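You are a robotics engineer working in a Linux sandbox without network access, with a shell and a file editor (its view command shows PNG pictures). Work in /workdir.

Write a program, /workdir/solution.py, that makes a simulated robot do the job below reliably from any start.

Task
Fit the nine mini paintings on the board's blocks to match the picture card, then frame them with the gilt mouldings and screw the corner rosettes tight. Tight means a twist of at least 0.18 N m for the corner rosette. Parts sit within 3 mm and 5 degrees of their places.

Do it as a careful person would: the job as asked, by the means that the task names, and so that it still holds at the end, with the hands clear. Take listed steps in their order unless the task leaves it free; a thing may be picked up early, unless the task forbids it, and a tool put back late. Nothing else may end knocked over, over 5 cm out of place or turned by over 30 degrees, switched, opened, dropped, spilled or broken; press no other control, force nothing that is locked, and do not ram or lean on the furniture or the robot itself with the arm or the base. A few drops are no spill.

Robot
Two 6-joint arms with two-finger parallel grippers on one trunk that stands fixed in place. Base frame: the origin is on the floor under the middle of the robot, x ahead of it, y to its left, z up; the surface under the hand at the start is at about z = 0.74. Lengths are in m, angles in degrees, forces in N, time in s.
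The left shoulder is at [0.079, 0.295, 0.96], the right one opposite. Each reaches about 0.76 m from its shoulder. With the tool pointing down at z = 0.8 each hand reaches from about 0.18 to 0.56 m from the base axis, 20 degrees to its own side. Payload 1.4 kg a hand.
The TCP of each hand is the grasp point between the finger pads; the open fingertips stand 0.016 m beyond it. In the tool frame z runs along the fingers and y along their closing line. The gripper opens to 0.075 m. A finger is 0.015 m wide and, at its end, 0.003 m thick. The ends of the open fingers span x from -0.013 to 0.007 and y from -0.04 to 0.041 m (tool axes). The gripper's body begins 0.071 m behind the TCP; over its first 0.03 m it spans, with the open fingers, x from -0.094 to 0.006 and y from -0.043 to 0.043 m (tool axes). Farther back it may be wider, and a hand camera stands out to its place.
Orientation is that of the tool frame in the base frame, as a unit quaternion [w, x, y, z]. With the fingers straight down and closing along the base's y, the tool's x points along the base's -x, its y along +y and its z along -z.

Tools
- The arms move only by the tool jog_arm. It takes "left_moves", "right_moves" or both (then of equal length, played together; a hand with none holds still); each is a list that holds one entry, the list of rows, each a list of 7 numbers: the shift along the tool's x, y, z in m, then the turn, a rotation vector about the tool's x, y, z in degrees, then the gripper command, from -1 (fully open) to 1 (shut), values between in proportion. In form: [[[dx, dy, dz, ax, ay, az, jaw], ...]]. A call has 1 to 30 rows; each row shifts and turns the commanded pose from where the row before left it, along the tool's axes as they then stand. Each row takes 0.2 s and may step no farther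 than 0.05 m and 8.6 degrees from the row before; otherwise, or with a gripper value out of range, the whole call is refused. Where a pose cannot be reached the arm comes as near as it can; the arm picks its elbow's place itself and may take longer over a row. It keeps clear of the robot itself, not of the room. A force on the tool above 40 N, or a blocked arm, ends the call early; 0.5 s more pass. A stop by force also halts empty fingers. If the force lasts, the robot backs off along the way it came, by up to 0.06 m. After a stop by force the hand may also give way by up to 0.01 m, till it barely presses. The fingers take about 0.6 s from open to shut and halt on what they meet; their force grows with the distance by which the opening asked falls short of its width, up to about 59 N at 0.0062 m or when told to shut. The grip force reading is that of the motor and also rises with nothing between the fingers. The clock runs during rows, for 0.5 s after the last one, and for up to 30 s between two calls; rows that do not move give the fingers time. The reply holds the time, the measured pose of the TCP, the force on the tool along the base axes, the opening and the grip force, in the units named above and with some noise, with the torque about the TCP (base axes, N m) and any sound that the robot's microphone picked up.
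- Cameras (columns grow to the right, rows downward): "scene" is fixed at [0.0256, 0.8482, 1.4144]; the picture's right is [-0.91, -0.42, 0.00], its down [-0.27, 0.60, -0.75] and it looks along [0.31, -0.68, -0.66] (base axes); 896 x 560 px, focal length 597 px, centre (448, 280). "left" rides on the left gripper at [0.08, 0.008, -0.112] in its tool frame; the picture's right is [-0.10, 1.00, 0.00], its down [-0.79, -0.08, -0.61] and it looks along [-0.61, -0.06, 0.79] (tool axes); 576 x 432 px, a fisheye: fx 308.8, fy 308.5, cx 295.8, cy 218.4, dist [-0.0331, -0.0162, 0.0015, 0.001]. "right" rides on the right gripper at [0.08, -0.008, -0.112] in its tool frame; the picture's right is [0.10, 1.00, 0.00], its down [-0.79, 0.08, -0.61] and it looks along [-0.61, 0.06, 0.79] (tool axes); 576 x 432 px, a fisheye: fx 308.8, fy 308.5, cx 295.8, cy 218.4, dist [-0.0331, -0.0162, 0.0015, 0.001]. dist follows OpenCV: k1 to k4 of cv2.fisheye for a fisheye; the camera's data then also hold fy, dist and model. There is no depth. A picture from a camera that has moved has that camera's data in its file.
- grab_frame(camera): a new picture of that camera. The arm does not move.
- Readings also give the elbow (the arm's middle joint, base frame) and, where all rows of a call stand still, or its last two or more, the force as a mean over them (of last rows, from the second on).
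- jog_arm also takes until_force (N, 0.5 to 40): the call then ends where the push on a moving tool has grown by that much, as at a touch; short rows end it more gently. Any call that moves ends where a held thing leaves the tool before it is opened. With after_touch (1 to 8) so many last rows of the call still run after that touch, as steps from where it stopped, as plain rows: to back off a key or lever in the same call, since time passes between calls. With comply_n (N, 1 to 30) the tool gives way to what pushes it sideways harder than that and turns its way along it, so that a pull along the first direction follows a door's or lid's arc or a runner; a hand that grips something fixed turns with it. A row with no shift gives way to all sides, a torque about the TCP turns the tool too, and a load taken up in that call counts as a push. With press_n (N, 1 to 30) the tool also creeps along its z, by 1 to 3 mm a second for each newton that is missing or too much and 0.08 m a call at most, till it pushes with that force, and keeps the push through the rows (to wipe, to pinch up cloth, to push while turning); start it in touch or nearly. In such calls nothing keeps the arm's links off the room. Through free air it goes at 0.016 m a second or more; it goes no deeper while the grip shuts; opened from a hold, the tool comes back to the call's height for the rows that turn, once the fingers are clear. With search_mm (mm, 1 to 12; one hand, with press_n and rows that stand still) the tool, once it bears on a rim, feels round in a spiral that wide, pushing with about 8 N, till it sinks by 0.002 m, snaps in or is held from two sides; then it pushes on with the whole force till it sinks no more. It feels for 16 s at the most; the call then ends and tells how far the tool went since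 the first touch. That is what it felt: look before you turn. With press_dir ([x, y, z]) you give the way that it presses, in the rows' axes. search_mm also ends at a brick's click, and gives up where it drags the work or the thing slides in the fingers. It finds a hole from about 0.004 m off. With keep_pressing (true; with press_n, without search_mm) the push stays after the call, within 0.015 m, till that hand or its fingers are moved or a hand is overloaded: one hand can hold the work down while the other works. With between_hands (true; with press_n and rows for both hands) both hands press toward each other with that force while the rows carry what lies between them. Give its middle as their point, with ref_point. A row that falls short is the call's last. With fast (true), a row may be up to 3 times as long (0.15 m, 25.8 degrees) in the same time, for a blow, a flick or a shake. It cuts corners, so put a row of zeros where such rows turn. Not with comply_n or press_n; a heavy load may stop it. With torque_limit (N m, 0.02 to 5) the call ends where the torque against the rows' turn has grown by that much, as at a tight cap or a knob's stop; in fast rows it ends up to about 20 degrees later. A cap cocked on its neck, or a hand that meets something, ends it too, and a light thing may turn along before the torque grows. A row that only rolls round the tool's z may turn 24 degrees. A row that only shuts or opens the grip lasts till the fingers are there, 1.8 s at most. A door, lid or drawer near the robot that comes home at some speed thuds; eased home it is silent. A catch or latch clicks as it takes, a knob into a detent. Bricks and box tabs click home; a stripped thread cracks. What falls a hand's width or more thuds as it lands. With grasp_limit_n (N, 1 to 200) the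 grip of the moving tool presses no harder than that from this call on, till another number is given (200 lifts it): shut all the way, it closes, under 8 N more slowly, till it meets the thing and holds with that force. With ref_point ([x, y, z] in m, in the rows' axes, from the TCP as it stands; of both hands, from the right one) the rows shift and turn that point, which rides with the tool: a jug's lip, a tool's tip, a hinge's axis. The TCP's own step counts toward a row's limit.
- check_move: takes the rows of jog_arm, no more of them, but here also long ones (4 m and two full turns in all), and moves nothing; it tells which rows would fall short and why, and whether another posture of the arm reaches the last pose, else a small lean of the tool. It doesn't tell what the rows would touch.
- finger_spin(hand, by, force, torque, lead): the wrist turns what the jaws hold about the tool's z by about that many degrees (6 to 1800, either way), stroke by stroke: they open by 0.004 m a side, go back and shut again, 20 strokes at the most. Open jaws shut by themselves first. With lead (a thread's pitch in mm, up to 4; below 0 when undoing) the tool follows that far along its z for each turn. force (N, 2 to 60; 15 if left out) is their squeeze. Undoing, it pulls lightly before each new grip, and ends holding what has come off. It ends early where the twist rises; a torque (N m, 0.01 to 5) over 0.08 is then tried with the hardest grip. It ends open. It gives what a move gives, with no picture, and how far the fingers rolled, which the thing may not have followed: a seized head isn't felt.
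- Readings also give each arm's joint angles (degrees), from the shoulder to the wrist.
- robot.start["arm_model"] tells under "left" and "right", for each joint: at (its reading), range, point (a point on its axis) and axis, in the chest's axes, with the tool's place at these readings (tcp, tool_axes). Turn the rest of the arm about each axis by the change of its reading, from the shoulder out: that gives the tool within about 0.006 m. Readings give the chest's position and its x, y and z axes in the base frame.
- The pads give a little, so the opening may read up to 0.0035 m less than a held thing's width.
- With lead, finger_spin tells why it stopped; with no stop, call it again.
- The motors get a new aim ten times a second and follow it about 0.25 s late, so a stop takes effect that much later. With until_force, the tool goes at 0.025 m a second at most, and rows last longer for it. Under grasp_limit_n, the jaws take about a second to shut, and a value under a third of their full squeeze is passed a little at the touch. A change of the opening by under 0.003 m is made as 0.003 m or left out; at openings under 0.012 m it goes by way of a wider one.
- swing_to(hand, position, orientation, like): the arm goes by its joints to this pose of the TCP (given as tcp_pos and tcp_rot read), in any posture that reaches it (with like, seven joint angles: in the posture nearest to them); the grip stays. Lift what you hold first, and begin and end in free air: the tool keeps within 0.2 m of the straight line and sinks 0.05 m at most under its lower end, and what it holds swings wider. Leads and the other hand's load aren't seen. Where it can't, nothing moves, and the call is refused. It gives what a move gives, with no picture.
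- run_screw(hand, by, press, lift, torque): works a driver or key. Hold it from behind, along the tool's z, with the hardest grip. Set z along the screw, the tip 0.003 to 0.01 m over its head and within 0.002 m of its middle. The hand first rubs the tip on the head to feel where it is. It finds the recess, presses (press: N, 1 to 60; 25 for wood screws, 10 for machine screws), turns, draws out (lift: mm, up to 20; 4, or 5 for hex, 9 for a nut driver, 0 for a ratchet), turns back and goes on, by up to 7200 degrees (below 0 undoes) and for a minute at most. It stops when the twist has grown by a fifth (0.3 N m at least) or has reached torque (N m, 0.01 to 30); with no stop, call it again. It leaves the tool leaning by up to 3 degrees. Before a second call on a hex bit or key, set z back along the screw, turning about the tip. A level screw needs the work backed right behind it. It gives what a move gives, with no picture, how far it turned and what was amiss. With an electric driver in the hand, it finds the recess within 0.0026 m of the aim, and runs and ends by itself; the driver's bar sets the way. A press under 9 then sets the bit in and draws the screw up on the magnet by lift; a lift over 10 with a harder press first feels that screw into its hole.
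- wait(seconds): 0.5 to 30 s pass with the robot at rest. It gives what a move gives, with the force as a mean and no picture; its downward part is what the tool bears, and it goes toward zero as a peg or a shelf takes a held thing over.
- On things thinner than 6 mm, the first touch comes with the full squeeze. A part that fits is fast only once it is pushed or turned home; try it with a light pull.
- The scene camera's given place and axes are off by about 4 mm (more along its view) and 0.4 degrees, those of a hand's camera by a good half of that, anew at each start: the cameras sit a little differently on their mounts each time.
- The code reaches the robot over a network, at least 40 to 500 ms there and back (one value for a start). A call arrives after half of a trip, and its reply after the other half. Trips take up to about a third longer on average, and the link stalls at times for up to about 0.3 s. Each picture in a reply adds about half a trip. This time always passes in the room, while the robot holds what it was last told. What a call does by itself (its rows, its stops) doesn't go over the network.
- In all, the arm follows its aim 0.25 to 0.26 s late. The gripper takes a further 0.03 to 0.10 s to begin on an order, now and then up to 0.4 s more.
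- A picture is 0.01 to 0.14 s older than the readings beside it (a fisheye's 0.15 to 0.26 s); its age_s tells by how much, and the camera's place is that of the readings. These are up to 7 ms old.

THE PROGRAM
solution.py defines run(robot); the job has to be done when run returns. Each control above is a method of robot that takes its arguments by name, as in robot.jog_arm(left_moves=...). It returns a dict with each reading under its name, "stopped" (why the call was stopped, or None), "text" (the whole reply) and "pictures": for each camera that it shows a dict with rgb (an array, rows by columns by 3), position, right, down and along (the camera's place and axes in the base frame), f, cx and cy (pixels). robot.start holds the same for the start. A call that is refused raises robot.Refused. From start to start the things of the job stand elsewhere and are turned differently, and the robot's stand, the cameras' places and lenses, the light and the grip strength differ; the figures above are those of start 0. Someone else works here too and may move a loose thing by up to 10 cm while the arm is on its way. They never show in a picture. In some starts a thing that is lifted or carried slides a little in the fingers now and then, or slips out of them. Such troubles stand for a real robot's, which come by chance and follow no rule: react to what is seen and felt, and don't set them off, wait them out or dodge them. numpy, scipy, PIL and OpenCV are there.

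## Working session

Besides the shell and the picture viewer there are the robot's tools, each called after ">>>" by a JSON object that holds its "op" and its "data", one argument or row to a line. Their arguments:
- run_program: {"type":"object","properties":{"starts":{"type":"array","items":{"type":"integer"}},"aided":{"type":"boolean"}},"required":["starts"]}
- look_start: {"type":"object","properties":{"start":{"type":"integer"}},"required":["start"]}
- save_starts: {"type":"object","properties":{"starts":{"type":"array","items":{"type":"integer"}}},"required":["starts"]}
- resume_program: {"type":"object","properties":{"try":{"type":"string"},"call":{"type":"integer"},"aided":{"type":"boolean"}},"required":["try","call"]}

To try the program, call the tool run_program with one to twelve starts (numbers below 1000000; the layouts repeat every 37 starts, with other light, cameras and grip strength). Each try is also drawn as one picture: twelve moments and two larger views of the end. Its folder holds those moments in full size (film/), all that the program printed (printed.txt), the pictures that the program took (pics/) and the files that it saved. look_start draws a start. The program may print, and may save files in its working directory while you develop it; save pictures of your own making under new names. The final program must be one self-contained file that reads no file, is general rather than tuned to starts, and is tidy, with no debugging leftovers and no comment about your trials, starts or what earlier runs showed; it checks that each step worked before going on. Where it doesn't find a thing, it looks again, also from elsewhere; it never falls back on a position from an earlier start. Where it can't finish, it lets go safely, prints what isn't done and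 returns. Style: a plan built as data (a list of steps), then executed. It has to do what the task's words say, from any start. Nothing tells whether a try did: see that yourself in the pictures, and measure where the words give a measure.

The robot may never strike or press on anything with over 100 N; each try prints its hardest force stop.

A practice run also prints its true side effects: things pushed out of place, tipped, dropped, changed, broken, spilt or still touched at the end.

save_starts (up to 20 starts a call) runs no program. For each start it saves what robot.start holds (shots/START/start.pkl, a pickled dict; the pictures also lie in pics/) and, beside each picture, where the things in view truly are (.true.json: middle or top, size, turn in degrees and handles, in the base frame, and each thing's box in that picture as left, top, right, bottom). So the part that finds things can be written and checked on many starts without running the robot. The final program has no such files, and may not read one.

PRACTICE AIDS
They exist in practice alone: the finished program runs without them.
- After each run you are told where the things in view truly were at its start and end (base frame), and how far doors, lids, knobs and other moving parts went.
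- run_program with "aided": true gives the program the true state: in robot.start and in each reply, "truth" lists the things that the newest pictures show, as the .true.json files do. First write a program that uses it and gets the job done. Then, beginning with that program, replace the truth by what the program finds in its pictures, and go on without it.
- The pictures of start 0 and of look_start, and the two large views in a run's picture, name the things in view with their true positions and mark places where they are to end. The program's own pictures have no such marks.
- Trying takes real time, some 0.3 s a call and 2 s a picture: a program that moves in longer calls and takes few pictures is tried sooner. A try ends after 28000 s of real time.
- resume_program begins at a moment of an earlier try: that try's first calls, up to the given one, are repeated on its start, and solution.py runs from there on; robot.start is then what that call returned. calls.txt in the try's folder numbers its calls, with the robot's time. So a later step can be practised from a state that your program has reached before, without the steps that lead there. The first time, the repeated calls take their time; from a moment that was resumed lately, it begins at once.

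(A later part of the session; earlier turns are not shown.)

```bash
cd /workdir; sed -n 300,455p src/h_job.py
```

```text
        efforts = norm(arm.solve(hands)[0] - arm.joints, axis=1) + 3 * lean_of(hands)
        self.scene.review(self.look_from(arm, hands[self.choose(efforts, "there is nowhere to look from")]))

    def tip_over(self, spots):
        """Sweeps the shut fingers through one of these poses, along its x, above what lies flat."""
        runs = spots[:, None] @ shift(np.array([-0.035, 0.035]), 0, 0.019)
        way, index, grasp = self.choose([self.room().efforts(FINGER, run).sum(0) for run in runs], "a part stands out of reach")
        arm, (start, end) = self.arms[index], runs[way] @ FINGER.grasps[grasp]
        arm.opening = 0
        self.travel(arm, shift(z=HOVER) @ start)
        arm.go(start, end, stride=8 * MM, free=False)
        self.look_around(arm)

    def take_along(self, part, suitable, hands):
        """Takes a part in a suitable grasp, bound for a spot around which the hand can take the poses given for that grasp."""
        def spots_in(room):
            spots, efforts = room.spots(part, near, self.random)
            efforts[..., suitable] = np.stack([room.hand_efforts(arm, spots[:, None, None] @ hands, cloud).sum(-1) for arm in self.arms], 1)
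            return spots, np.where(suitable, efforts + norm(place_of(spots) - place_of(near), axis=1)[:, None, None], np.inf)

        near, cloud = part.pose, np.vstack([hand_cloud(FULLY_OPEN), WRIST_POINT])
        return self.fetch([part], spots_in)

    def flip(self, part):
        """Stands a painting or rosette on its edge and draws it on over that edge, while it pivots in a light grip."""
        heading, _, _, tilt = part.kind.grips
        suitable, way = tilt == TILTS[0], np.array([stance(x, 0, z, 0, TILTS[-1]) for x, z in part.kind.flip])
        hop = self.take_along(part, suitable, turn(Z, heading[suitable, None] * DEG) @ way[[0, -1]])
        arm, spot = hop.arm, hop.target @ turn(Z, yaw_of(hop.grasp))
        start, *path = spot @ way
        self.travel(arm, shift(z=0.02) @ start)
        try:
            arm.grip(0, grasp_limit_n=5)
            arm.go(start, *path, stride=3 * MM, rest=2, free=False)
            arm.go(arm.hand, free=False)
        finally:
            arm.held = None
            part.lose(spot)
            arm.grip(FULLY_OPEN, grasp_limit_n=200)
        self.look_around(arm)
        if part.pose is None:
            self.tip_over(spot[None] @ shift(0.3 * part.kind.width) @ turn(Z, np.pi))

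    def roll(self, part):
        """Stands a moulding on its outer side with the hand leaning far over, and then tips it on toward where the hand was."""
        _, offset, _, tilt = part.kind.grips
        suitable = (offset == 0) & (tilt == 0)
        hop = self.take_along(part, suitable, ON_ITS_SIDE @ part.kind.grasps[suitable, None])
        arm, hand = hop.arm, hop.target @ ON_ITS_SIDE @ hop.grasp
        self.travel(arm, shift(z=HOVER) @ hand)
        arm.go(shift(z=0.015) @ hand, stride=0.015)
        self.lower(arm, hand, 5 * MM)
        arm.held = None
        part.lose(hop.target)
        arm.grip(part.kind.width + 7 * MM)
        arm.go(arm.hand @ shift(z=0.025), stride=4 * MM, free=False)
        arm.go(shift(z=HOVER) @ arm.hand, stride=0.015)
        self.tip_over(hop.target[None] @ turn(Z, QUARTER))

    def turn_over(self, part):
        (self.roll if part.kind is MOULDING else self.flip)(part)

    def fetch(self, parts, goals_in):
        """Takes the part that is easiest to bring to a goal. If need be, it pushes the part into the clear first,
        or changes grasp or hand on the table. Returns the last hop, with the part in hand."""
        for count in range(7):
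            if all(part.pose is None for part in parts):
                self.find(parts[0])
            hops = []
            for part in (part for part in parts if part.pose is not None):
                room = self.room(part)
                hops.append(room.next_hop(part, goals_in(room), room.spots(part, part.pose, self.random),
                                          lambda shape: self.doubt * self.random.random(shape)))
            hop = min(hops, key=lambda hop: hop.effort)
            part, room = hop.part, self.room(hop.part)
            taking = room.efforts(part.kind, turns_of(part.kind, levelled(part.pose))).min() + self.doubt * (count == 0)
            if taking > 3 and not self.scene.over_board(part.pose):
                contacts, efforts = room.pushes(part)
                if efforts.min() + 1.5 < taking:
                    length, contact = self.choose(efforts, "")
                    self.push(part, contacts[contact], PUSHES[length])
                    continue
            if np.isinf(hop.effort):
                raise Setback(f"no grasp leads the {part.kind.name} to its place")
            self.take(hop)
            if hop.final:
                return hop
            self.lay_down(hop.arm, hop.target)
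        raise Setback("the part does not get nearer to its place")

    def withdraw(self, arm):
        """Lifts a hand into free air, or, where the robot's body is in the way, up and away from that."""
        try:
            arm.go(raised(arm.hand, TABLE + 0.07), stride=0.015, free=False)
        except Setback:
            arm.go(shift(0.05, 0, 0.04) @ arm.hand, stride=0.1, free=False)
        arm.reset_aim()

    def recover(self, anywhere):
        """Brings the hands into free air and empties them: onto a free spot, or onto whatever is below."""
        for part in self.scene.lying():
            if part.askew:
                part.lose()
        for arm in self.arms:
            arm.pause(0.5)
            if arm.held and arm.gap < THINNEST:
                arm.held.lose(arm.hand @ arm.load)
                arm.held = None
            if arm.held and arm.held.kind is ROSETTE and self.scene.over_board(arm.hand) and self.is_fast(arm):
                self.let_go(arm)
            if not arm.held and arm.opening < arm.gap - 2 * MM:
                arm.grip(arm.gap + 6 * MM)
            self.withdraw(arm)
            if arm.held:
                self.see_load(self.look(arm))
                spots, _ = self.room().spots(arm.held, arm.hand, self.random)
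                hands = spots @ inv(arm.load)
                efforts = self.room().hand_efforts(arm, hands, hand_cloud(arm.gap + 6 * MM))
                efforts += norm(arm.solve(hands)[0] - arm.joints, axis=1) / 2
                if np.isfinite(efforts.min()) and not anywhere:
                    self.lay_down(arm, spots[efforts.argmin()])
                else:
                    self.set_down(arm)

    def put_aside(self, part, keep_clear=0):
        near = part.pose
        hop = self.fetch([part], lambda room: room.spots(part, near, self.random, keep_clear))
        self.lay_down(hop.arm, hop.target)

    def clear_away(self, part):
        """Lays a stray part flat on the table, unless it proves to sit in its place."""
        part.place = self.scene.place_near(part)
        if part.place is None or not self.is_home(part):
            part.place = None
            self.put_aside(part)

    # ---- the board

    def board_is_at(self, pose, within, within_angle):
        aside, _, angle = miss(self.scene.board, pose)
        return aside < within and angle < within_angle

    def board_suits(self):
        if self.scene.fitted():
            return np.isfinite(self.room().work_effort(self.scene.board, PLACES))
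        return self.board_is_at(self.scene.working_pose, 8 * MM, 3 * DEG)

    def board_is_back(self):
        return self.board_is_at(self.scene.board_home, 0.04, 24 * DEG)

    def return_board(self):
        """Slides the board back to near where it stood."""
        scene, off = self.scene, inv(self.scene.board_home) @ self.scene.board
        scene.part_at(PAINTING_PLACES[4]).checked = False
        self.slide_board(scene.board_home @ upright(*0.02 * unit(place_of(off)[:2]), 0, np.clip(yaw_of(off), -15 * DEG, 15 * DEG)), 0.01)
```

```bash
cd /workdir; cat src/b_arm.py; cat src/c_shapes.py
```

```text
# ----------------------------------------------------------------------------------------- arms
# A hand's frame lies between the ends of the fingers: z runs up the fingers, y along their
# closing line and x away from the hand's camera.

SHOULDER_OUT, UPPER_ARM, FOREARM_OUT, FOREARM, WRIST = 0.02, 0.264, -0.06, 0.245, 0.074
KINK = np.arctan2(-FOREARM_OUT, FOREARM)
WRIST_TO_TCP = shift(0.044, 0, 0.1664)
TCP_TO_HAND = shift(0.0025, 0, 0.016) @ turn(Y, np.pi)
JOINT_LOW = np.array([-100, -85, 20, -84, -84, -114]) * DEG
JOINT_HIGH = np.array([100, 114, 168, 84, 84, 114]) * DEG
BACKLASH = np.array([0.145, 0.058, 0.056, 0.02, 0.07, 0.048]) * DEG
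FRICTION_LAG = np.array([0.08, 0.64, 0.32, 0.12, 0.2, 0.17]) * DEG + BACKLASH
STEADY_ELBOW, ELBOW_STEP = 35 * DEG, 7 * DEG  # a straighter elbow sways, and a faster one falls behind
FULLY_OPEN = 0.075
FLEX = 0.15 * MM  # how far the fingertips give for each newton, unseen by the motors
# How far off a calibration may be: six joints, the base's place and lean, the camera's mount.
CALIBRATION_SPREAD = np.array([3 * DEG] * 6 + [0.03, 0.03, 6 * MM] + [0.5 * DEG] * 2 + [1.5 * MM] * 3 + [0.3 * DEG] * 3)
USUAL_POSTURE = np.array([0, 35, 85, 60, 0, 0]) * DEG  # here the fingertips lie within millimetres of where they are read


def camera_pose(picture):
    return rigid(np.array([picture[axis] for axis in ("right", "down", "along")]).T, picture["position"])


class Arm:
    """One arm: its calibrated kinematics, and moves that make up for the friction of its joints."""

    def __init__(self, robot, name):
        self.robot, self.name = robot, name
        self.side = 1 if name == "left" else -1
        self.base = shift(0.06, 0.3 * self.side, 0.96)
        self.calibration, self.frame = np.zeros(len(CALIBRATION_SPREAD)), np.eye(4)
        self.joints, self.sag = np.zeros(6), np.zeros(6)
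        self.read(robot.start)
        self.aim = self.motors
        self.given_mount = inv(self.tcp_at(self.motors) @ TCP_TO_HAND) @ camera_pose(robot.start["pictures"][name])
        self.opening = FULLY_OPEN
        self.fingertips = self.held = self.load = None

    def tcp_at(self, joints):
        """Where the motors put the TCP at these joint angles."""
        q = np.moveaxis(joints, -1, 0)
        return (self.base @ turn(Z, q[0]) @ shift(SHOULDER_OUT) @ turn(Y, q[1]) @ shift(z=UPPER_ARM)
                @ turn(Y, q[2]) @ shift(FOREARM_OUT, 0, FOREARM) @ turn(Y, q[3]) @ shift(z=WRIST)
                @ turn(X, q[4]) @ turn(Z, q[5]) @ WRIST_TO_TCP)

    def base_error(self):
        return self.frame @ self.base @ motion(np.append(self.calibration[6:11], 0)) @ inv(self.base)

    def hand_at(self, joints):
        """Where the hand truly is at these joint readings."""
        return self.base_error() @ self.tcp_at(joints + self.calibration[:6]) @ TCP_TO_HAND

    def mount(self):
        return shift(*self.calibration[11:14]) @ self.given_mount @ motion(np.r_[0, 0, 0, self.calibration[14:]])

    def solve(self, hand, limit=JOINT_LOW[2] - KINK):
        """Joint readings for hand poses, and how much reach is to spare (below 0: it falls short)."""
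        wrist = inv(self.base_error() @ self.base) @ hand @ inv(WRIST_TO_TCP @ TCP_TO_HAND)
        x, y, z = np.moveaxis(place_of(wrist), -1, 0)
        swing = np.arctan2(y, x)
        axes = turn(Z, -swing) @ wrist
        pitch = np.arctan2(axes[..., 0, 2], axes[..., 2, 2]) % (2 * np.pi)
        sway = -np.arcsin(np.clip(axes[..., 1, 2], -1, 1))
        roll = np.arctan2(axes[..., 1, 0], axes[..., 1, 1])
        out = np.hypot(x, y) - SHOULDER_OUT - WRIST * np.sin(pitch)
        up = z - WRIST * np.cos(pitch)
        lower = np.hypot(FOREARM_OUT, FOREARM)
        longest = UPPER_ARM ** 2 + lower ** 2 + 2 * UPPER_ARM * lower * np.cos(limit)
        spare = np.sqrt(np.maximum(longest - up ** 2, 0)) - out
        out = out + np.minimum(spare, 0)
        bend = np.arccos(np.clip((out ** 2 + up ** 2 - UPPER_ARM ** 2 - lower ** 2) / (2 * UPPER_ARM * lower), -1, 1))
        shoulder = np.arctan2(out, up) - np.arctan2(lower * np.sin(bend), UPPER_ARM + lower * np.cos(bend))
        joints = np.stack([swing, shoulder, bend + KINK, pitch - shoulder - bend - KINK, sway, roll], -1)
        return joints - self.calibration[:6], spare

    def reaches(self, hand, margin=0.0):
        """Whether the hand can take these poses, with some length and angle to spare."""
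        joints, spare = self.solve(hand)
        room = np.minimum(joints - JOINT_LOW, JOINT_HIGH - joints)[..., [0, 1, 3, 4, 5]].min(-1)
        return (spare >= margin) & (room >= margin * 5) & (joints[..., 2] <= JOINT_HIGH[2])

    def meets_body(self, hands, points):
        """Whether these points of the hand come too near the robot's platform or the arm's own column."""
        nominal = self.tcp_at(self.solve(hands)[0]) @ TCP_TO_HAND
        x, y, z = np.moveaxis(np.concatenate([apply(nominal, points), apply(hands, points) + (0.01, 0, 0.01)], -2), -1, 0)
        return ((x < 0.176) & (abs(y) < 0.46) & (z < 0.875) | (np.hypot(x - 0.06, abs(y) - 0.3) < 0.085)).any(-1)

    def read(self, reply):
        """Takes in a reply; the TCP's reading refines the coarser joint readings."""
        self.posture = list(reply[self.name + "_joint angles"])
        angles, sign = np.array(self.posture) * DEG, -self.side
        joints = np.array([sign * angles[0], angles[1], angles[3], angles[4],
                           sign * (angles[5] - QUARTER), sign * angles[6]])
        w, *xyz = reply[self.name + "_tcp_rot"]
        tcp = rigid(Rotation.from_quat([*xyz, w]).as_matrix(), reply[self.name + "_tcp_pos"])
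        errors = step_of(inv(tcp) @ self.tcp_at(joints + np.vstack([np.zeros(6), np.eye(6) * 1e-5])))
        errors /= [0.1 * MM] * 3 + [0.06 * DEG] * 3
        slopes = np.vstack([(errors[1:] - errors[0]).T / 1e-5, np.eye(6) / (0.04 * DEG)])
        self.set_motors(joints - np.linalg.lstsq(slopes, np.append(errors[0], np.zeros(6)), rcond=None)[0])
        self.gap = reply[self.name + "_gripper_width"]
        self.force = np.array(reply[self.name + "_wrist_force"])
        self.torque = np.array(reply[self.name + "_ft_torque"])

    def read_camera(self, picture):
        """Takes in the camera's place that comes with a picture: it is newer than the last reply."""
        hand = self.base_error() @ camera_pose(picture) @ inv(self.given_mount)
        self.set_motors(self.solve(hand, limit=0)[0] + self.calibration[:6])

    def set_motors(self, angles):
        """The joints trail their motors by the play in their gears."""
        self.motors, self.joints = angles, np.clip(self.joints, angles - BACKLASH, angles + BACKLASH)

    @property
    def hand(self):
        return self.hand_at(self.joints)

    def pause(self, seconds):
        self.read(self.robot.wait(seconds=seconds))

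    def send(self, aims, **options):
        """Plays joint aims as rows of jog_arm. Returns why it stopped early, or None."""
        jaw = float(np.clip(1 - 2 * self.opening / FULLY_OPEN, -1, 1))
        for first in range(0, len(aims), 30):
            chunk = np.vstack([self.aim, aims[first:first + 30]])
            tcps = self.tcp_at(chunk)
            steps = step_of(inv(tcps[:-1]) @ tcps[1:]) / ([1] * 3 + [DEG] * 3)
            fast = norm(steps[:, :3], axis=1).max() > 0.049 or norm(steps[:, 3:], axis=1).max() > 8.5
            reply = self.robot.jog_arm(**{self.name + "_moves": [[[*row, jaw] for row in steps.tolist()]]},
                                       **options, **({"fast": True} if fast else {}))
            self.read(reply)
            stopped = reply["stopped"] or next((key for key in reply if "out of reach" in key), None)
            self.aim = chunk[-1]
            if stopped:
                self.pause(0.5)
                self.aim = self.motors
                return stopped
        return None

    def follow(self, path, rest=1, free=True, **options):
        """Follows joint angles; each aim leads its joint by the lag that friction and weight cause.
        In free air, the lag that remains corrects the guess of what the weight does."""
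        path = np.vstack([self.joints, path])
        way = np.clip((self.aim - self.joints - self.sag) / FRICTION_LAG, -1, 1)
        aims = []
        for before, joints in zip(path, path[1:]):
            way = np.clip(way + (joints - before) / (0.05 * DEG), -1, 1)
            aims.append(np.clip(joints + self.sag + way * FRICTION_LAG, JOINT_LOW - 3 * DEG, JOINT_HIGH + 3 * DEG))
            if free:
                self.joints = np.clip(self.joints, joints - 0.5 * DEG, joints + 0.5 * DEG)
        stopped = self.send(np.array(aims + aims[-1:] * rest), **options)
        if stopped and free and "blocked" in stopped and norm(self.force) < 5 and abs(self.joints - path[-1]).max() < 6 * DEG:
            self.reset_aim()  # a joint that merely sags
        elif stopped:
            raise Setback(stopped)
        elif free and self.joints[2] > STEADY_ELBOW:
            lag = self.aim - self.joints
            moved = (self.joints - path[0]) * way > 0.05 * DEG
            sag = np.where(moved, (self.sag + lag - way * FRICTION_LAG) / 2, self.sag)
            self.sag = np.clip(np.clip(sag, lag - 1.3 * FRICTION_LAG, lag + 1.3 * FRICTION_LAG), -2 * DEG, 2 * DEG)

    def route(self, waypoints, stride=0.045, start=None):
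        """Joint angles along straight lines through hand poses; the roll keeps within its range, the elbow within its speed."""
        path = [self.joints if start is None else self.solve(start)[0]]
        for goal in waypoints:
            joints = np.array([path[-1], self.solve(goal)[0]])
            ends = self.hand_at(joints)
            angles = Rotation.from_matrix(ends[:, :3, :3]).as_euler("ZYX")
            angles[:, 0] = joints[:, 0] - joints[:, 5] + wrap(angles[:, 0] - joints[:, 0] + joints[:, 5])
            count = 1 + int(max(norm(np.diff(place_of(ends), axis=0)) / stride, norm(np.diff(angles, axis=0)) / (15 * DEG)))
            yaw, pitch, roll = np.linspace(*angles, count + 1)[1:].T
            poses = upright(*np.linspace(*place_of(ends), count + 1)[1:].T, yaw) @ turn(Y, pitch) @ turn(X, roll)
            path.extend(np.clip(self.solve(poses)[0], JOINT_LOW - DEG, JOINT_HIGH + DEG))
        path = np.array(path)
        rows = np.r_[0, np.cumsum(1 + abs(np.diff(path[:, 2])) // ELBOW_STEP)]
        return np.stack([np.interp(np.arange(1, rows[-1] + 1), rows, angles) for angles in path.T], 1)

    def go(self, *waypoints, stride=0.045, **options):
        self.follow(self.route(waypoints, stride), **options)

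    def settle(self, goal, within, tries=3):
        """Corrects small errors until the fingertips are at the goal, within a distance or one for each axis."""
        for _ in range(tries):
            error = step_of(inv(goal) @ self.hand)
            if norm(error[:3] / within) < 1 and norm(error[3:]) < np.max(within) * 20:
                break
            self.go(goal)

    def haul(self, goal, within):
        """Drags something heavy over the table, hardly pressing down and never lifting. Each further step adds to the aim what
        the joints lack, so that the hand keeps its lean against the drag. It ends early where the grip slips or the load sticks."""
        gap, highest = self.gap, self.hand[2, 3] + 1 * MM
        for count in range(40):
            (x, y, _), yaw = place_of(self.hand) - place_of(goal), yaw_of(self.hand @ inv(goal))
            to_go = max(np.hypot(x, y), abs(yaw) / 6)
            if to_go < within or self.gap < gap - 4 * MM or self.hand[2, 3] > highest + 3 * MM or norm(self.force) > 20:
                break
            x, y, yaw = np.multiply((x, y, yaw), max(1 - 9 * MM / to_go, 0))
            height = min(self.hand[2, 3] + (self.force[Z] - 1) * 0.7 * MM, highest)
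            near = upright(goal[0, 3] + x, goal[1, 3] + y, height, yaw) @ shift(*-place_of(goal)) @ goal
            if count == 0:
                self.go(shift(z=-2 * MM) @ near, stride=3 * MM, rest=2, free=False)
            else:
                self.send(self.aim + np.outer((0.33, 0.67, 1, 1, 1), self.solve(near)[0] - self.joints))
        self.go(self.hand, free=False)

    def grip(self, opening, **options):
        self.opening = opening
        self.send(np.array([self.aim] * 2), **options)

    def reset_aim(self):
        """Sets the aim outright to where the arm is: many small steps, or a stop, shift it by an unknown amount."""
        aim = self.joints
        tcp = self.tcp_at(aim)
        *xyz, w = Rotation.from_matrix(tcp[:3, :3]).as_quat().tolist()
        with suppress(self.robot.Refused):
            self.read(self.robot.swing_to(hand=self.name, position=place_of(tcp).tolist(), orientation=[w, *xyz], like=self.posture))
            self.aim, self.sag = aim, np.zeros(6)
# --------------------------------------------------------------------------------------- shapes
# Each thing's frame lies under its middle, with z up. A shape is a list of upright prisms.

BLUE, WOOD, DARK, BLOCK = (105, 135, 165), (175, 120, 70), (62, 52, 45), (225, 165, 100)
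GOLD, RED, WHITE, PALE, GREY = (165, 120, 42), (150, 30, 35), (225, 215, 195), (170, 160, 140), (130, 135, 140)
BOARD_HALF, BOARD_TOP, MAT_HALF, MAT_TOP = 0.127, 0.012, 0.1025, 0.0159
BLOCK_HALF, BLOCK_TOP, BLOCK_PITCH = 0.0144, 0.0228, 0.066
STUD_OUT, STUD_TOP = 0.1147, 0.0335
TILE_HALF, TILE_PITCH = 0.027, 0.071
CELLS = list(product((1, 0, -1), repeat=2))


@dataclass
class Prism:
    """An outline (counter-clockwise) between two heights, in a colour on a ground. Without a ground the
    colour is a picture, and the edges may show as any step of colour. A dark side shows its upper
    edge as well as its lower one. Heights, ground and darkness may be given side by side."""
    outline: np.ndarray
    bottom: object
    top: object
    colour: object
    ground: object
    spacing: float = 4 * MM
    dark_sides: object = False

    @cached_property
    def rim(self):
        """Points along the outline, the outward direction at each, and the number of its side."""
        points, outward, sides = [], [], []
        for side, (start, end) in enumerate(zip(self.outline, np.roll(self.outline, -1, 0))):
            count = max(1, round(norm(end - start) / self.spacing))
            inset = (count > 4) * np.linspace(0.3, -0.3, count)
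            points.extend(start + (end - start) * ((np.arange(count) + 0.5 + inset) / count)[:, None])
            outward.extend([unit(end - start) @ [[0, -1, 0], [1, 0, 0]]] * count)
            sides.extend([side] * count)
        return np.array(points), np.array(outward), np.array(sides)

    @cached_property
    def hull(self):
        points = np.vstack([self.outline, self.rim[0][::3]])
        return np.vstack([np.c_[points, np.full(len(points), z)] for z in (np.min(self.bottom), np.max(self.top))])

    def covers(self, points, margin=0.0):
        """Whether these points (x, y) lie within the outline, widened by a margin."""
        outward = unit(np.roll(self.outline, -1, 0) - self.outline) @ [[0, -1], [1, 0]]
        return (points @ outward.T < (self.outline * outward).sum(1) + margin).all(-1)

    def moved(self, pose):
        return replace(self, outline=self.outline @ pose[:2, :2].T + pose[:2, 3],
                       bottom=np.add(self.bottom, pose[2, 3]), top=np.add(self.top, pose[2, 3]))


def box(half_x, half_y=None, x=0.0, y=0.0):
    return np.array([(1, 1), (-1, 1), (-1, -1), (1, -1)]) * (half_x, half_y or half_x) + (x, y)


def disc(radius, sides):
    angles = np.arange(sides) * 2 * np.pi / sides
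    return np.c_[np.cos(angles), np.sin(angles)] * radius


def painting_shape(art):
    return [Prism(box(0.0251), 0, 0.012, art, None, 2 * MM, True)]


BOARD = [Prism(box(BOARD_HALF), 0.003, BOARD_TOP, WOOD, BLUE, 7 * MM),
         Prism(box(MAT_HALF), 0.0128, MAT_TOP, DARK, WOOD, 6 * MM),
         *(Prism(box(BLOCK_HALF, None, i * BLOCK_PITCH, j * BLOCK_PITCH), BLOCK_TOP, BLOCK_TOP, BLOCK, DARK)
           for i, j in CELLS)]
STUDS = [Prism(box(0.007, None, x, y), BOARD_TOP, STUD_TOP, GREY, WOOD) for x, y in box(STUD_OUT)]
MOULDING_SHAPE = [Prism(np.array([(126.5, 11.9), (-126.5, 11.9), (-102.7, -11.9), (102.7, -11.9)]) * MM,
                        0, (0.013, 0.0125, 0.012, 0.0125), GOLD, BLUE, 3 * MM, (False, True, False, True))]
MOULDING_ENDS = np.array([(-0.1, 0, 0), (0.1, 0, 0)])
MITRES = [replace(MOULDING_SHAPE[0], ground=(GOLD, BLUE, GOLD, BLUE), spacing=1.5 * MM, dark_sides=False)]
LAID_MOULDING = [replace(MOULDING_SHAPE[0], bottom=(-0.009, 0, MAT_TOP - BOARD_TOP, 0), ground=(BLUE, GOLD, DARK, GOLD))]
OUTER_EDGE, INNER_EDGE = ([replace(LAID_MOULDING[0], ground=ground)] for ground in ((BLUE, GOLD, GOLD, GOLD), (GOLD, GOLD, DARK, GOLD)))
ROSETTE_SHAPE = [Prism(disc(0.016, 48), 0, 0.0093, GOLD, BLUE), Prism(disc(0.0049, 16), 0.0122, 0.0126, RED, GOLD)]
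SET_ROSETTE = [replace(ROSETTE_SHAPE[0], ground=GOLD)]
GEM = [replace(ROSETTE_SHAPE[1], outline=disc(0.0049, 32))]
CARD = [Prism(box(0.1365), 0, 0, GOLD, WHITE, 10 * MM), Prism(box(0.1106), 0, 0, DARK, GOLD, 8 * MM),
        *(Prism(box(TILE_HALF, None, i * TILE_PITCH, j * TILE_PITCH), 0, 0, GREY, DARK, 8 * MM) for i, j in CELLS)]
CARD_SHEET = np.c_[box(0.215, 0.154, 0.06), np.zeros(4)]
CARD_STAND = turn(X, 60 * DEG) @ shift(0, 0.153)
FINGERTIP = np.array([(0, 38.0), (7, 35.7), (12, 42.7), (0, 40.5)]) * MM
FINGERTIPS = [Prism(outline, 0, 0, (45, 42, 40), GREY, 0.7 * MM) for outline in (FINGERTIP, FINGERTIP[::-1] * (1, -1))]
FINGERTIP_PLANE = shift(-0.0035) @ turn(Y, -QUARTER)


@dataclass(eq=False)
class Kind:
    """A kind of part: its width between the fingers, how far above its foot the fingertips hold it,
    the hand's greatest tilt when fitting it, how the hand may stand to it (degrees) and where along it,
    how the hand may roll about the fingers, the part's turns that look different, and the way (x, z) along
    which the fingertips draw it over its edge."""
    name: str
    width: float
    depth: float
    most_tilt: float
    headings: tuple
    offsets: tuple = (0,)
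    rolls: tuple = (0,)
    yaws: tuple = (0,)
    flip: object = None

    @cached_property
    def grips(self):
        """The heading, offset, roll and tilt of each grasp."""
        return np.array(list(product(self.headings, self.offsets, self.rolls, TILTS))).T

    @cached_property
    def grasps(self):
        """The hand's pose on the part in each grasp."""
        heading, offset, roll, tilt = self.grips
        return turn(Z, heading * DEG) @ stance(offset, 0, self.depth + PINCH, 0, tilt) @ upright(0, 0, -PINCH, roll * DEG)


TILTS = (-25, -15, 0, 10, 20, 30, 40, 47)
PINCH = 3 * MM
THINNEST = 7 * MM  # fingers that close farther hold nothing
PAINTING = Kind("painting", 0.05, 3 * MM, 20, (0, 90, 180, 270), yaws=tuple(range(0, 360, 15)),
                flip=np.array([(50, 35), (30, 15), (-20, 9.5)]) * MM)
MOULDING = Kind("moulding", 0.024, 7 * MM, 30, (0, 180), (-0.08, -0.055, 0, 0.055, 0.08), yaws=tuple(range(0, 180, 4)))
ROSETTE = Kind("rosette", 0.032, 2.5 * MM, 10, (0,), flip=np.array([(39, 26), (19, 6), (-16, 3)]) * MM)
NUDGE = replace(MOULDING, width=0, depth=3 * MM, offsets=(0,))
FINGER = Kind("finger", 0, 1 * MM, 47, tuple(range(0, 360, 15)), rolls=(-90, 0, 90))
MIDDLE_BLOCK = replace(PAINTING, name="board", width=2 * BLOCK_HALF, depth=MAT_TOP + 2 * MM)
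MIDDLE_PAINTING = replace(PAINTING, name="board", depth=MAT_TOP + 4 * MM)

BACKS = {PAINTING: [*painting_shape(np.full((9, 9, 3), WHITE, np.float32)), Prism(box(0.015), 0.012, 0.012, np.full((9, 9, 3), PALE, np.float32), None)],
         ROSETTE: [Prism(disc(0.016, 48), 0.0033, 0.0126, GOLD, BLUE), Prism(disc(0.0028, 12), 0.0126, 0.0126, DARK, GOLD)]}

# Where the parts belong, in the board's frame; the top of the card's picture points away from the robot.
PAINTING_PLACES = [upright(row * BLOCK_PITCH, column * BLOCK_PITCH, MAT_TOP, -QUARTER) for row, column in CELLS]
MOULDING_PLACES = [turn(Z, quarters * QUARTER) @ shift(0, STUD_OUT, BOARD_TOP) for quarters in (3, 0, 2, 1)]
# Clockwise: a rosette that is being tightened drags out the moulding on its other side, which the one before then holds.
ROSETTE_PLACES = [shift(x, y, STUD_TOP) for y, x in box(STUD_OUT)]
PLACES = {PAINTING: PAINTING_PLACES, MOULDING: MOULDING_PLACES, ROSETTE: ROSETTE_PLACES}
ON_ITS_SIDE = shift(z=0.013) @ turn(X, -70 * DEG) @ shift(z=-MOULDING.depth)  # a moulding that will tip onto its outer side
SUNK = -2 * MM  # a rosette's height over its place once it has slipped onto its stud


WRIST_POINT = (0.044, 0, 0.28)


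def finger_points(gap, side):
    """Points whose hull hides as much of a hand camera's picture as one finger does."""
    return np.array([(-0.0035, 0, 0), (0.0035, 0, 0), (-0.0035, 0.003, 0), (0.0035, 0.003, 0), (-0.003, 0.02, 0.055),
                     (0.004, 0, 0.072), (0.004, 0.033, 0.071), (0.06, 0, 0.072), (0.06, 0.025, 0.072)]
                    ) * (1, side, 1) + (0, side * gap / 2, 0)


def palm_points(gap):
    half = max(0.045, gap / 2 + 0.022)
    return np.array(list(product((0.004, 0.096), (-half, half), (0.072, 0.125))))


def hand_cloud(gap):
    """Points all over the fingers, the gripper's body and the camera, in the hand's frame."""
    tip = np.array([(-3.5, 0, 0), (3.5, 0, 0), (-3.5, 3, 0), (3.5, 3, 0)]) * MM
    root = np.array([(4, 0, 72), (60, 0, 72), (-3, 28, 72), (75, 25, 72)]) * MM
    finger = np.vstack([tip + (root - tip) * share for share in (0, 0.07, 0.15, 0.25, 0.4, 0.6, 0.8, 1)]) + (0, gap / 2, 0)
    body = list(product((0.004, 0.05, 0.096), (-0.06, 0, 0.06), (0.072, 0.1, 0.125)))
    camera = np.vstack([np.eye(3), -np.eye(3)]) * 0.016 + (-0.0775, 0, 0.128)
    return np.vstack([finger, finger * (1, -1, 1), body, camera, [(-0.03, 0, 0.125), (0.13, 0, 0.2)]])
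```

```bash
cd /workdir; sed -n 292,304p src/h_job.py; grep -n "def turn_over" -A32 tmp/src_ctx15/h_job.py; grep -n "flip" tmp/src_ctx15/c_shapes.py; echo ----; grep -n "def turn_over" -A28 tmp/src_ctx14/h_job.py;  grep -n "flip\|^MOULDING =" tmp/src_ctx14/c_shapes.py; cat dev/p_roll.py; cat dev/ed.py; cat src/a_geometry.py
```

```text
        part.lose(end)
        arm.go(start, end, stride=5 * MM, rest=2, free=False)
        self.look_around(arm)

    def look_around(self, arm):
        """Lifts the empty hand and looks where things have got to."""
        arm.go(shift(z=0.03) @ arm.hand, stride=0.01, free=False)
        arm.opening, hands = FULLY_OPEN, self.room().viewpoints(arm, arm.hand)
        efforts = norm(arm.solve(hands)[0] - arm.joints, axis=1) + 3 * lean_of(hands)
        self.scene.review(self.look_from(arm, hands[self.choose(efforts, "there is nowhere to look from")]))

    def tip_over(self, spots):
        """Sweeps the shut fingers through one of these poses, along its x, above what lies flat."""
314:    def turn_over(self, part):
315-        """Stands a part on its edge and draws it on over that edge, while it pivots in a light grip."""
316-        def spots_in(room):
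317-            spots, efforts = room.spots(part, near, self.random)
318-            hands = spots[:, None, None] @ turn(Z, heading[suitable, None] * DEG) @ flip[[0, -1]]
319-            efforts[..., suitable] = np.stack([room.hand_efforts(arm, hands, hand_cloud(FULLY_OPEN)).sum(-1) for arm in self.arms], 1)
320-            return spots, np.where(suitable, efforts + norm(place_of(spots) - place_of(near), axis=1)[:, None, None], np.inf)
321-
322-        near, (heading, offset, _, tilt) = part.pose, part.kind.grips
323-        suitable = (offset == offset.max()) & (tilt == TILTS[0])
324-        flip = np.array([stance(x, 0, z, 0, TILTS[-1]) for x, z in part.kind.flip])
325-        hop = self.fetch([part], spots_in)
326-        arm, spot = hop.arm, hop.target @ turn(Z, yaw_of(hop.grasp))
327-        start, *path = spot @ flip
328-        self.travel(arm, shift(z=0.02) @ start)
329-        try:
330-            arm.grip(0, grasp_limit_n=5)
331-            arm.go(start, *path, stride=3 * MM, rest=2, free=False)
332-            arm.go(arm.hand, free=False)
333-        finally:
334-            arm.held = None
335-            part.lose(spot)
336-            arm.grip(FULLY_OPEN, grasp_limit_n=200)
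337-        self.look_around(arm)
338-        if part.pose is None:
339-            self.tip_over(spot[None] @ shift(0.3 * part.kind.width) @ turn(Z, np.pi))
340-
341-    def fetch(self, parts, goals_in):
342-        """Takes the part that is easiest to bring to a goal. If need be, it pushes the part into the clear first,
343-        or changes grasp or hand on the table. Returns the last hop, with the part in hand."""
344-        for count in range(7):
345-            if all(part.pose is None for part in parts):
346-                self.find(parts[0])
103:    flip: object = None
121:                flip=np.array([(50, 35), (30, 15), (-20, 9.5)]) * MM)
123:                flip=[(0.126 + 0.2 * np.cos(angle), 0.2 * np.sin(angle)) for angle in np.arange(72, 178, 15) * DEG])
124:ROSETTE = Kind("rosette", 0.032, 2.5 * MM, 10, (0,), flip=np.array([(39, 26), (19, 6), (-16, 3)]) * MM)
----
291:    def turn_over(self, part):
292-        """Stands a part on its edge and draws it on over that edge, while it pivots in a light grip."""
293-        def spots_in(room):
294-            spots, efforts = room.spots(part, near, self.random, widened(room.charts[0], 0.03))
295-            efforts = efforts.reshape(*efforts.shape[:2], -1, len(TILTS))
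296-            efforts = efforts + efforts[..., -1:] + np.where(np.equal(TILTS, TILTS[0]), 0, np.inf)
297-            return spots, efforts.reshape(*efforts.shape[:2], -1)
298-
299-        near, width = part.pose, part.kind.width
300-        hop = self.fetch([part], spots_in)
301-        arm, spot = hop.arm, levelled(hop.target @ hop.grasp)
302-        x, z = np.array([(0.6, 0.6, -0.2), (0.5, 0.5, 0.35)]) * width + np.array([(20, 0, -10), (10, -10, -8)]) * MM
303-        start, *path = spot @ stance(x, 0, z, 0, TILTS[-1])
304-        self.travel(arm, shift(z=0.02) @ start)
305-        try:
306-            arm.grip(0, grasp_limit_n=5)
307-            arm.go(start, *path, stride=3 * MM, rest=2, free=False)
308-            arm.go(arm.hand, free=False)
309-        finally:
310-            arm.held = None
311-            part.lose(spot)
312-            arm.grip(FULLY_OPEN, grasp_limit_n=200)
313-        self.look_around(arm)
314-        if part.pose is None:
315-            self.tip_over(spot[None] @ shift(0.3 * width) @ turn(Z, np.pi))
316-
317-    def fetch(self, parts, goals_in):
318-        """Takes the part that is easiest to bring to a goal. If need be, it pushes the part into the clear first,
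319-        or changes grasp or hand on the table. Returns the last hop, with the part in hand."""
118:MOULDING = Kind("moulding", 0.024, 7 * MM, 30, (0, 180), (-0.08, -0.055, 0, 0.055), yaws=tuple(range(0, 180, 4)))
"""rolls mouldings over again and again"""
import numpy as np, runner
def patch(G,job,R):
    Job=G['JobClass'];log=G['log']
    def truth(): return [(np.round(x['centre'],3).tolist(),x.get('tilt')) for x in R.truth if 'mould' in x['name']]
    otip=Job.tip_over
    def tip(s,p):
        a=min(s.arms,key=lambda a:np.linalg.norm(a.hand[:2,3]-p[0][:2,3]));s.look(a);log('BEFORE TIP',truth());otip(s,p);log('AFTER TIP',truth())
    Job.tip_over=tip
    def execute(job,plan):
        G['attempt'](job,'survey',job.survey);S=job.scene
        for k in range(7):
            p=S.loose(G['MOULDING'])[k%4]
            def act():
                if p.pose is None: job.find(p)
                if p.askew: return job.put_aside(p)
                p.face_down=False;os=G['is_plain'];G['is_plain']=lambda v,T:False
                try: job.turn_over(p)
                finally: G['is_plain']=os
            if not G['attempt'](job,'roll',act): G['attempt'](job,'recover',lambda:job.recover(False))
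        raise runner.Stop()
    G['execute']=execute
def sub(f,a,b):
    f='/workdir/'+f;s=open(f).read();assert s.count(a)==1,(f,s.count(a),a);open(f,'w').write(s.replace(a,b))
def span(f,a,b,new):
    """replace from the start of a up to (not including) b; b None = end"""
    f='/workdir/'+f;s=open(f).read();assert s.count(a)==1,(f,s.count(a),a);i=s.index(a);j=len(s) if b is None else s.index(b,i+1);open(f,'w').write(s[:i]+new+s[j:])
"""Fits nine mini paintings on a board as a picture card shows them, frames them with four
mouldings and screws four rosettes tight.

The hand cameras find all things by their known shapes, and views of the board calibrate the arms.
The job is a list of steps (see make_plan); each step looks again, acts and checks its result.
Lengths are in metres and angles in radians; a pose is a 4 x 4 matrix.
"""
from contextlib import suppress
from dataclasses import dataclass, replace
from functools import cached_property, partial
from itertools import groupby, product

import cv2
import numpy as np
from numpy.linalg import inv, norm
from scipy.optimize import least_squares, linprog
from scipy.spatial.transform import Rotation

MM = 0.001
DEG = np.pi / 180
QUARTER = np.pi / 2
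X, Y, Z = range(3)
TABLE = 0.74


class Setback(Exception):
    """Something did not go as planned; the step may be tried again."""


# ---------------------------------------------------------------------------------------- poses

def shift(x=0.0, y=0.0, z=0.0):
    offset = np.stack(np.broadcast_arrays(x, y, z), -1)
    pose = np.tile(np.eye(4), offset.shape[:-1] + (1, 1))
    pose[..., :3, 3] = offset
    return pose


def turn(axis, angle):
    pose = np.tile(np.eye(4), np.shape(angle) + (1, 1))
    i, j = (axis + 1) % 3, (axis + 2) % 3
    pose[..., i, i] = pose[..., j, j] = np.cos(angle)
    pose[..., j, i] = np.sin(angle)
    pose[..., i, j] = -np.sin(angle)
    return pose


def upright(x, y, z, yaw):
    return shift(x, y, z) @ turn(Z, yaw)


def stance(x, y, z, heading, tilt):
    """A hand's pose: its heading, and its tilt back toward its camera, in degrees."""
    return upright(x, y, z, np.multiply(heading, DEG)) @ turn(Y, np.multiply(tilt, -DEG))


def motion(step):
    """The pose that a shift and a rotation vector (six numbers) stand for."""
    pose = shift(*step[:3])
    pose[:3, :3] = Rotation.from_rotvec(step[3:]).as_matrix()
    return pose


def step_of(pose):
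    """The inverse of motion."""
    return np.concatenate([pose[..., :3, 3], Rotation.from_matrix(pose[..., :3, :3]).as_rotvec()], -1)


def place_of(pose):
    return pose[..., :3, 3]


def yaw_of(pose):
    return np.arctan2(pose[..., 1, 0], pose[..., 0, 0])


def lean_of(pose):
    return np.arccos(np.clip(pose[..., 2, 2], -1, 1))


def levelled(pose):
    return upright(*place_of(pose), yaw_of(pose))


def on_table(pose):
    return upright(*place_of(pose)[:2], TABLE, yaw_of(pose))


def miss(pose, place):
    """How far a pose is from a place: sideways and upward, and by which angle."""
    step = step_of(inv(place) @ pose)
    return norm(step[:2]), step[2], norm(step[3:])


def apply(pose, points):
    return np.asarray(points) @ np.swapaxes(pose[..., :3, :3], -1, -2) + (
        place_of(pose) if pose.ndim == 2 else place_of(pose)[..., None, :])


def wrap(angle, period=2 * np.pi):
    return (angle + period / 2) % period - period / 2


def unit(vectors):
    return vectors / (norm(vectors, axis=-1, keepdims=True) + 1e-12)


def rigid(axes, place):
    """The pose with the given place whose axes come nearest to the given columns."""
    left, _, right = np.linalg.svd(axes)
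    pose = shift(*place)
    pose[:3, :3] = left @ right
    return pose
```

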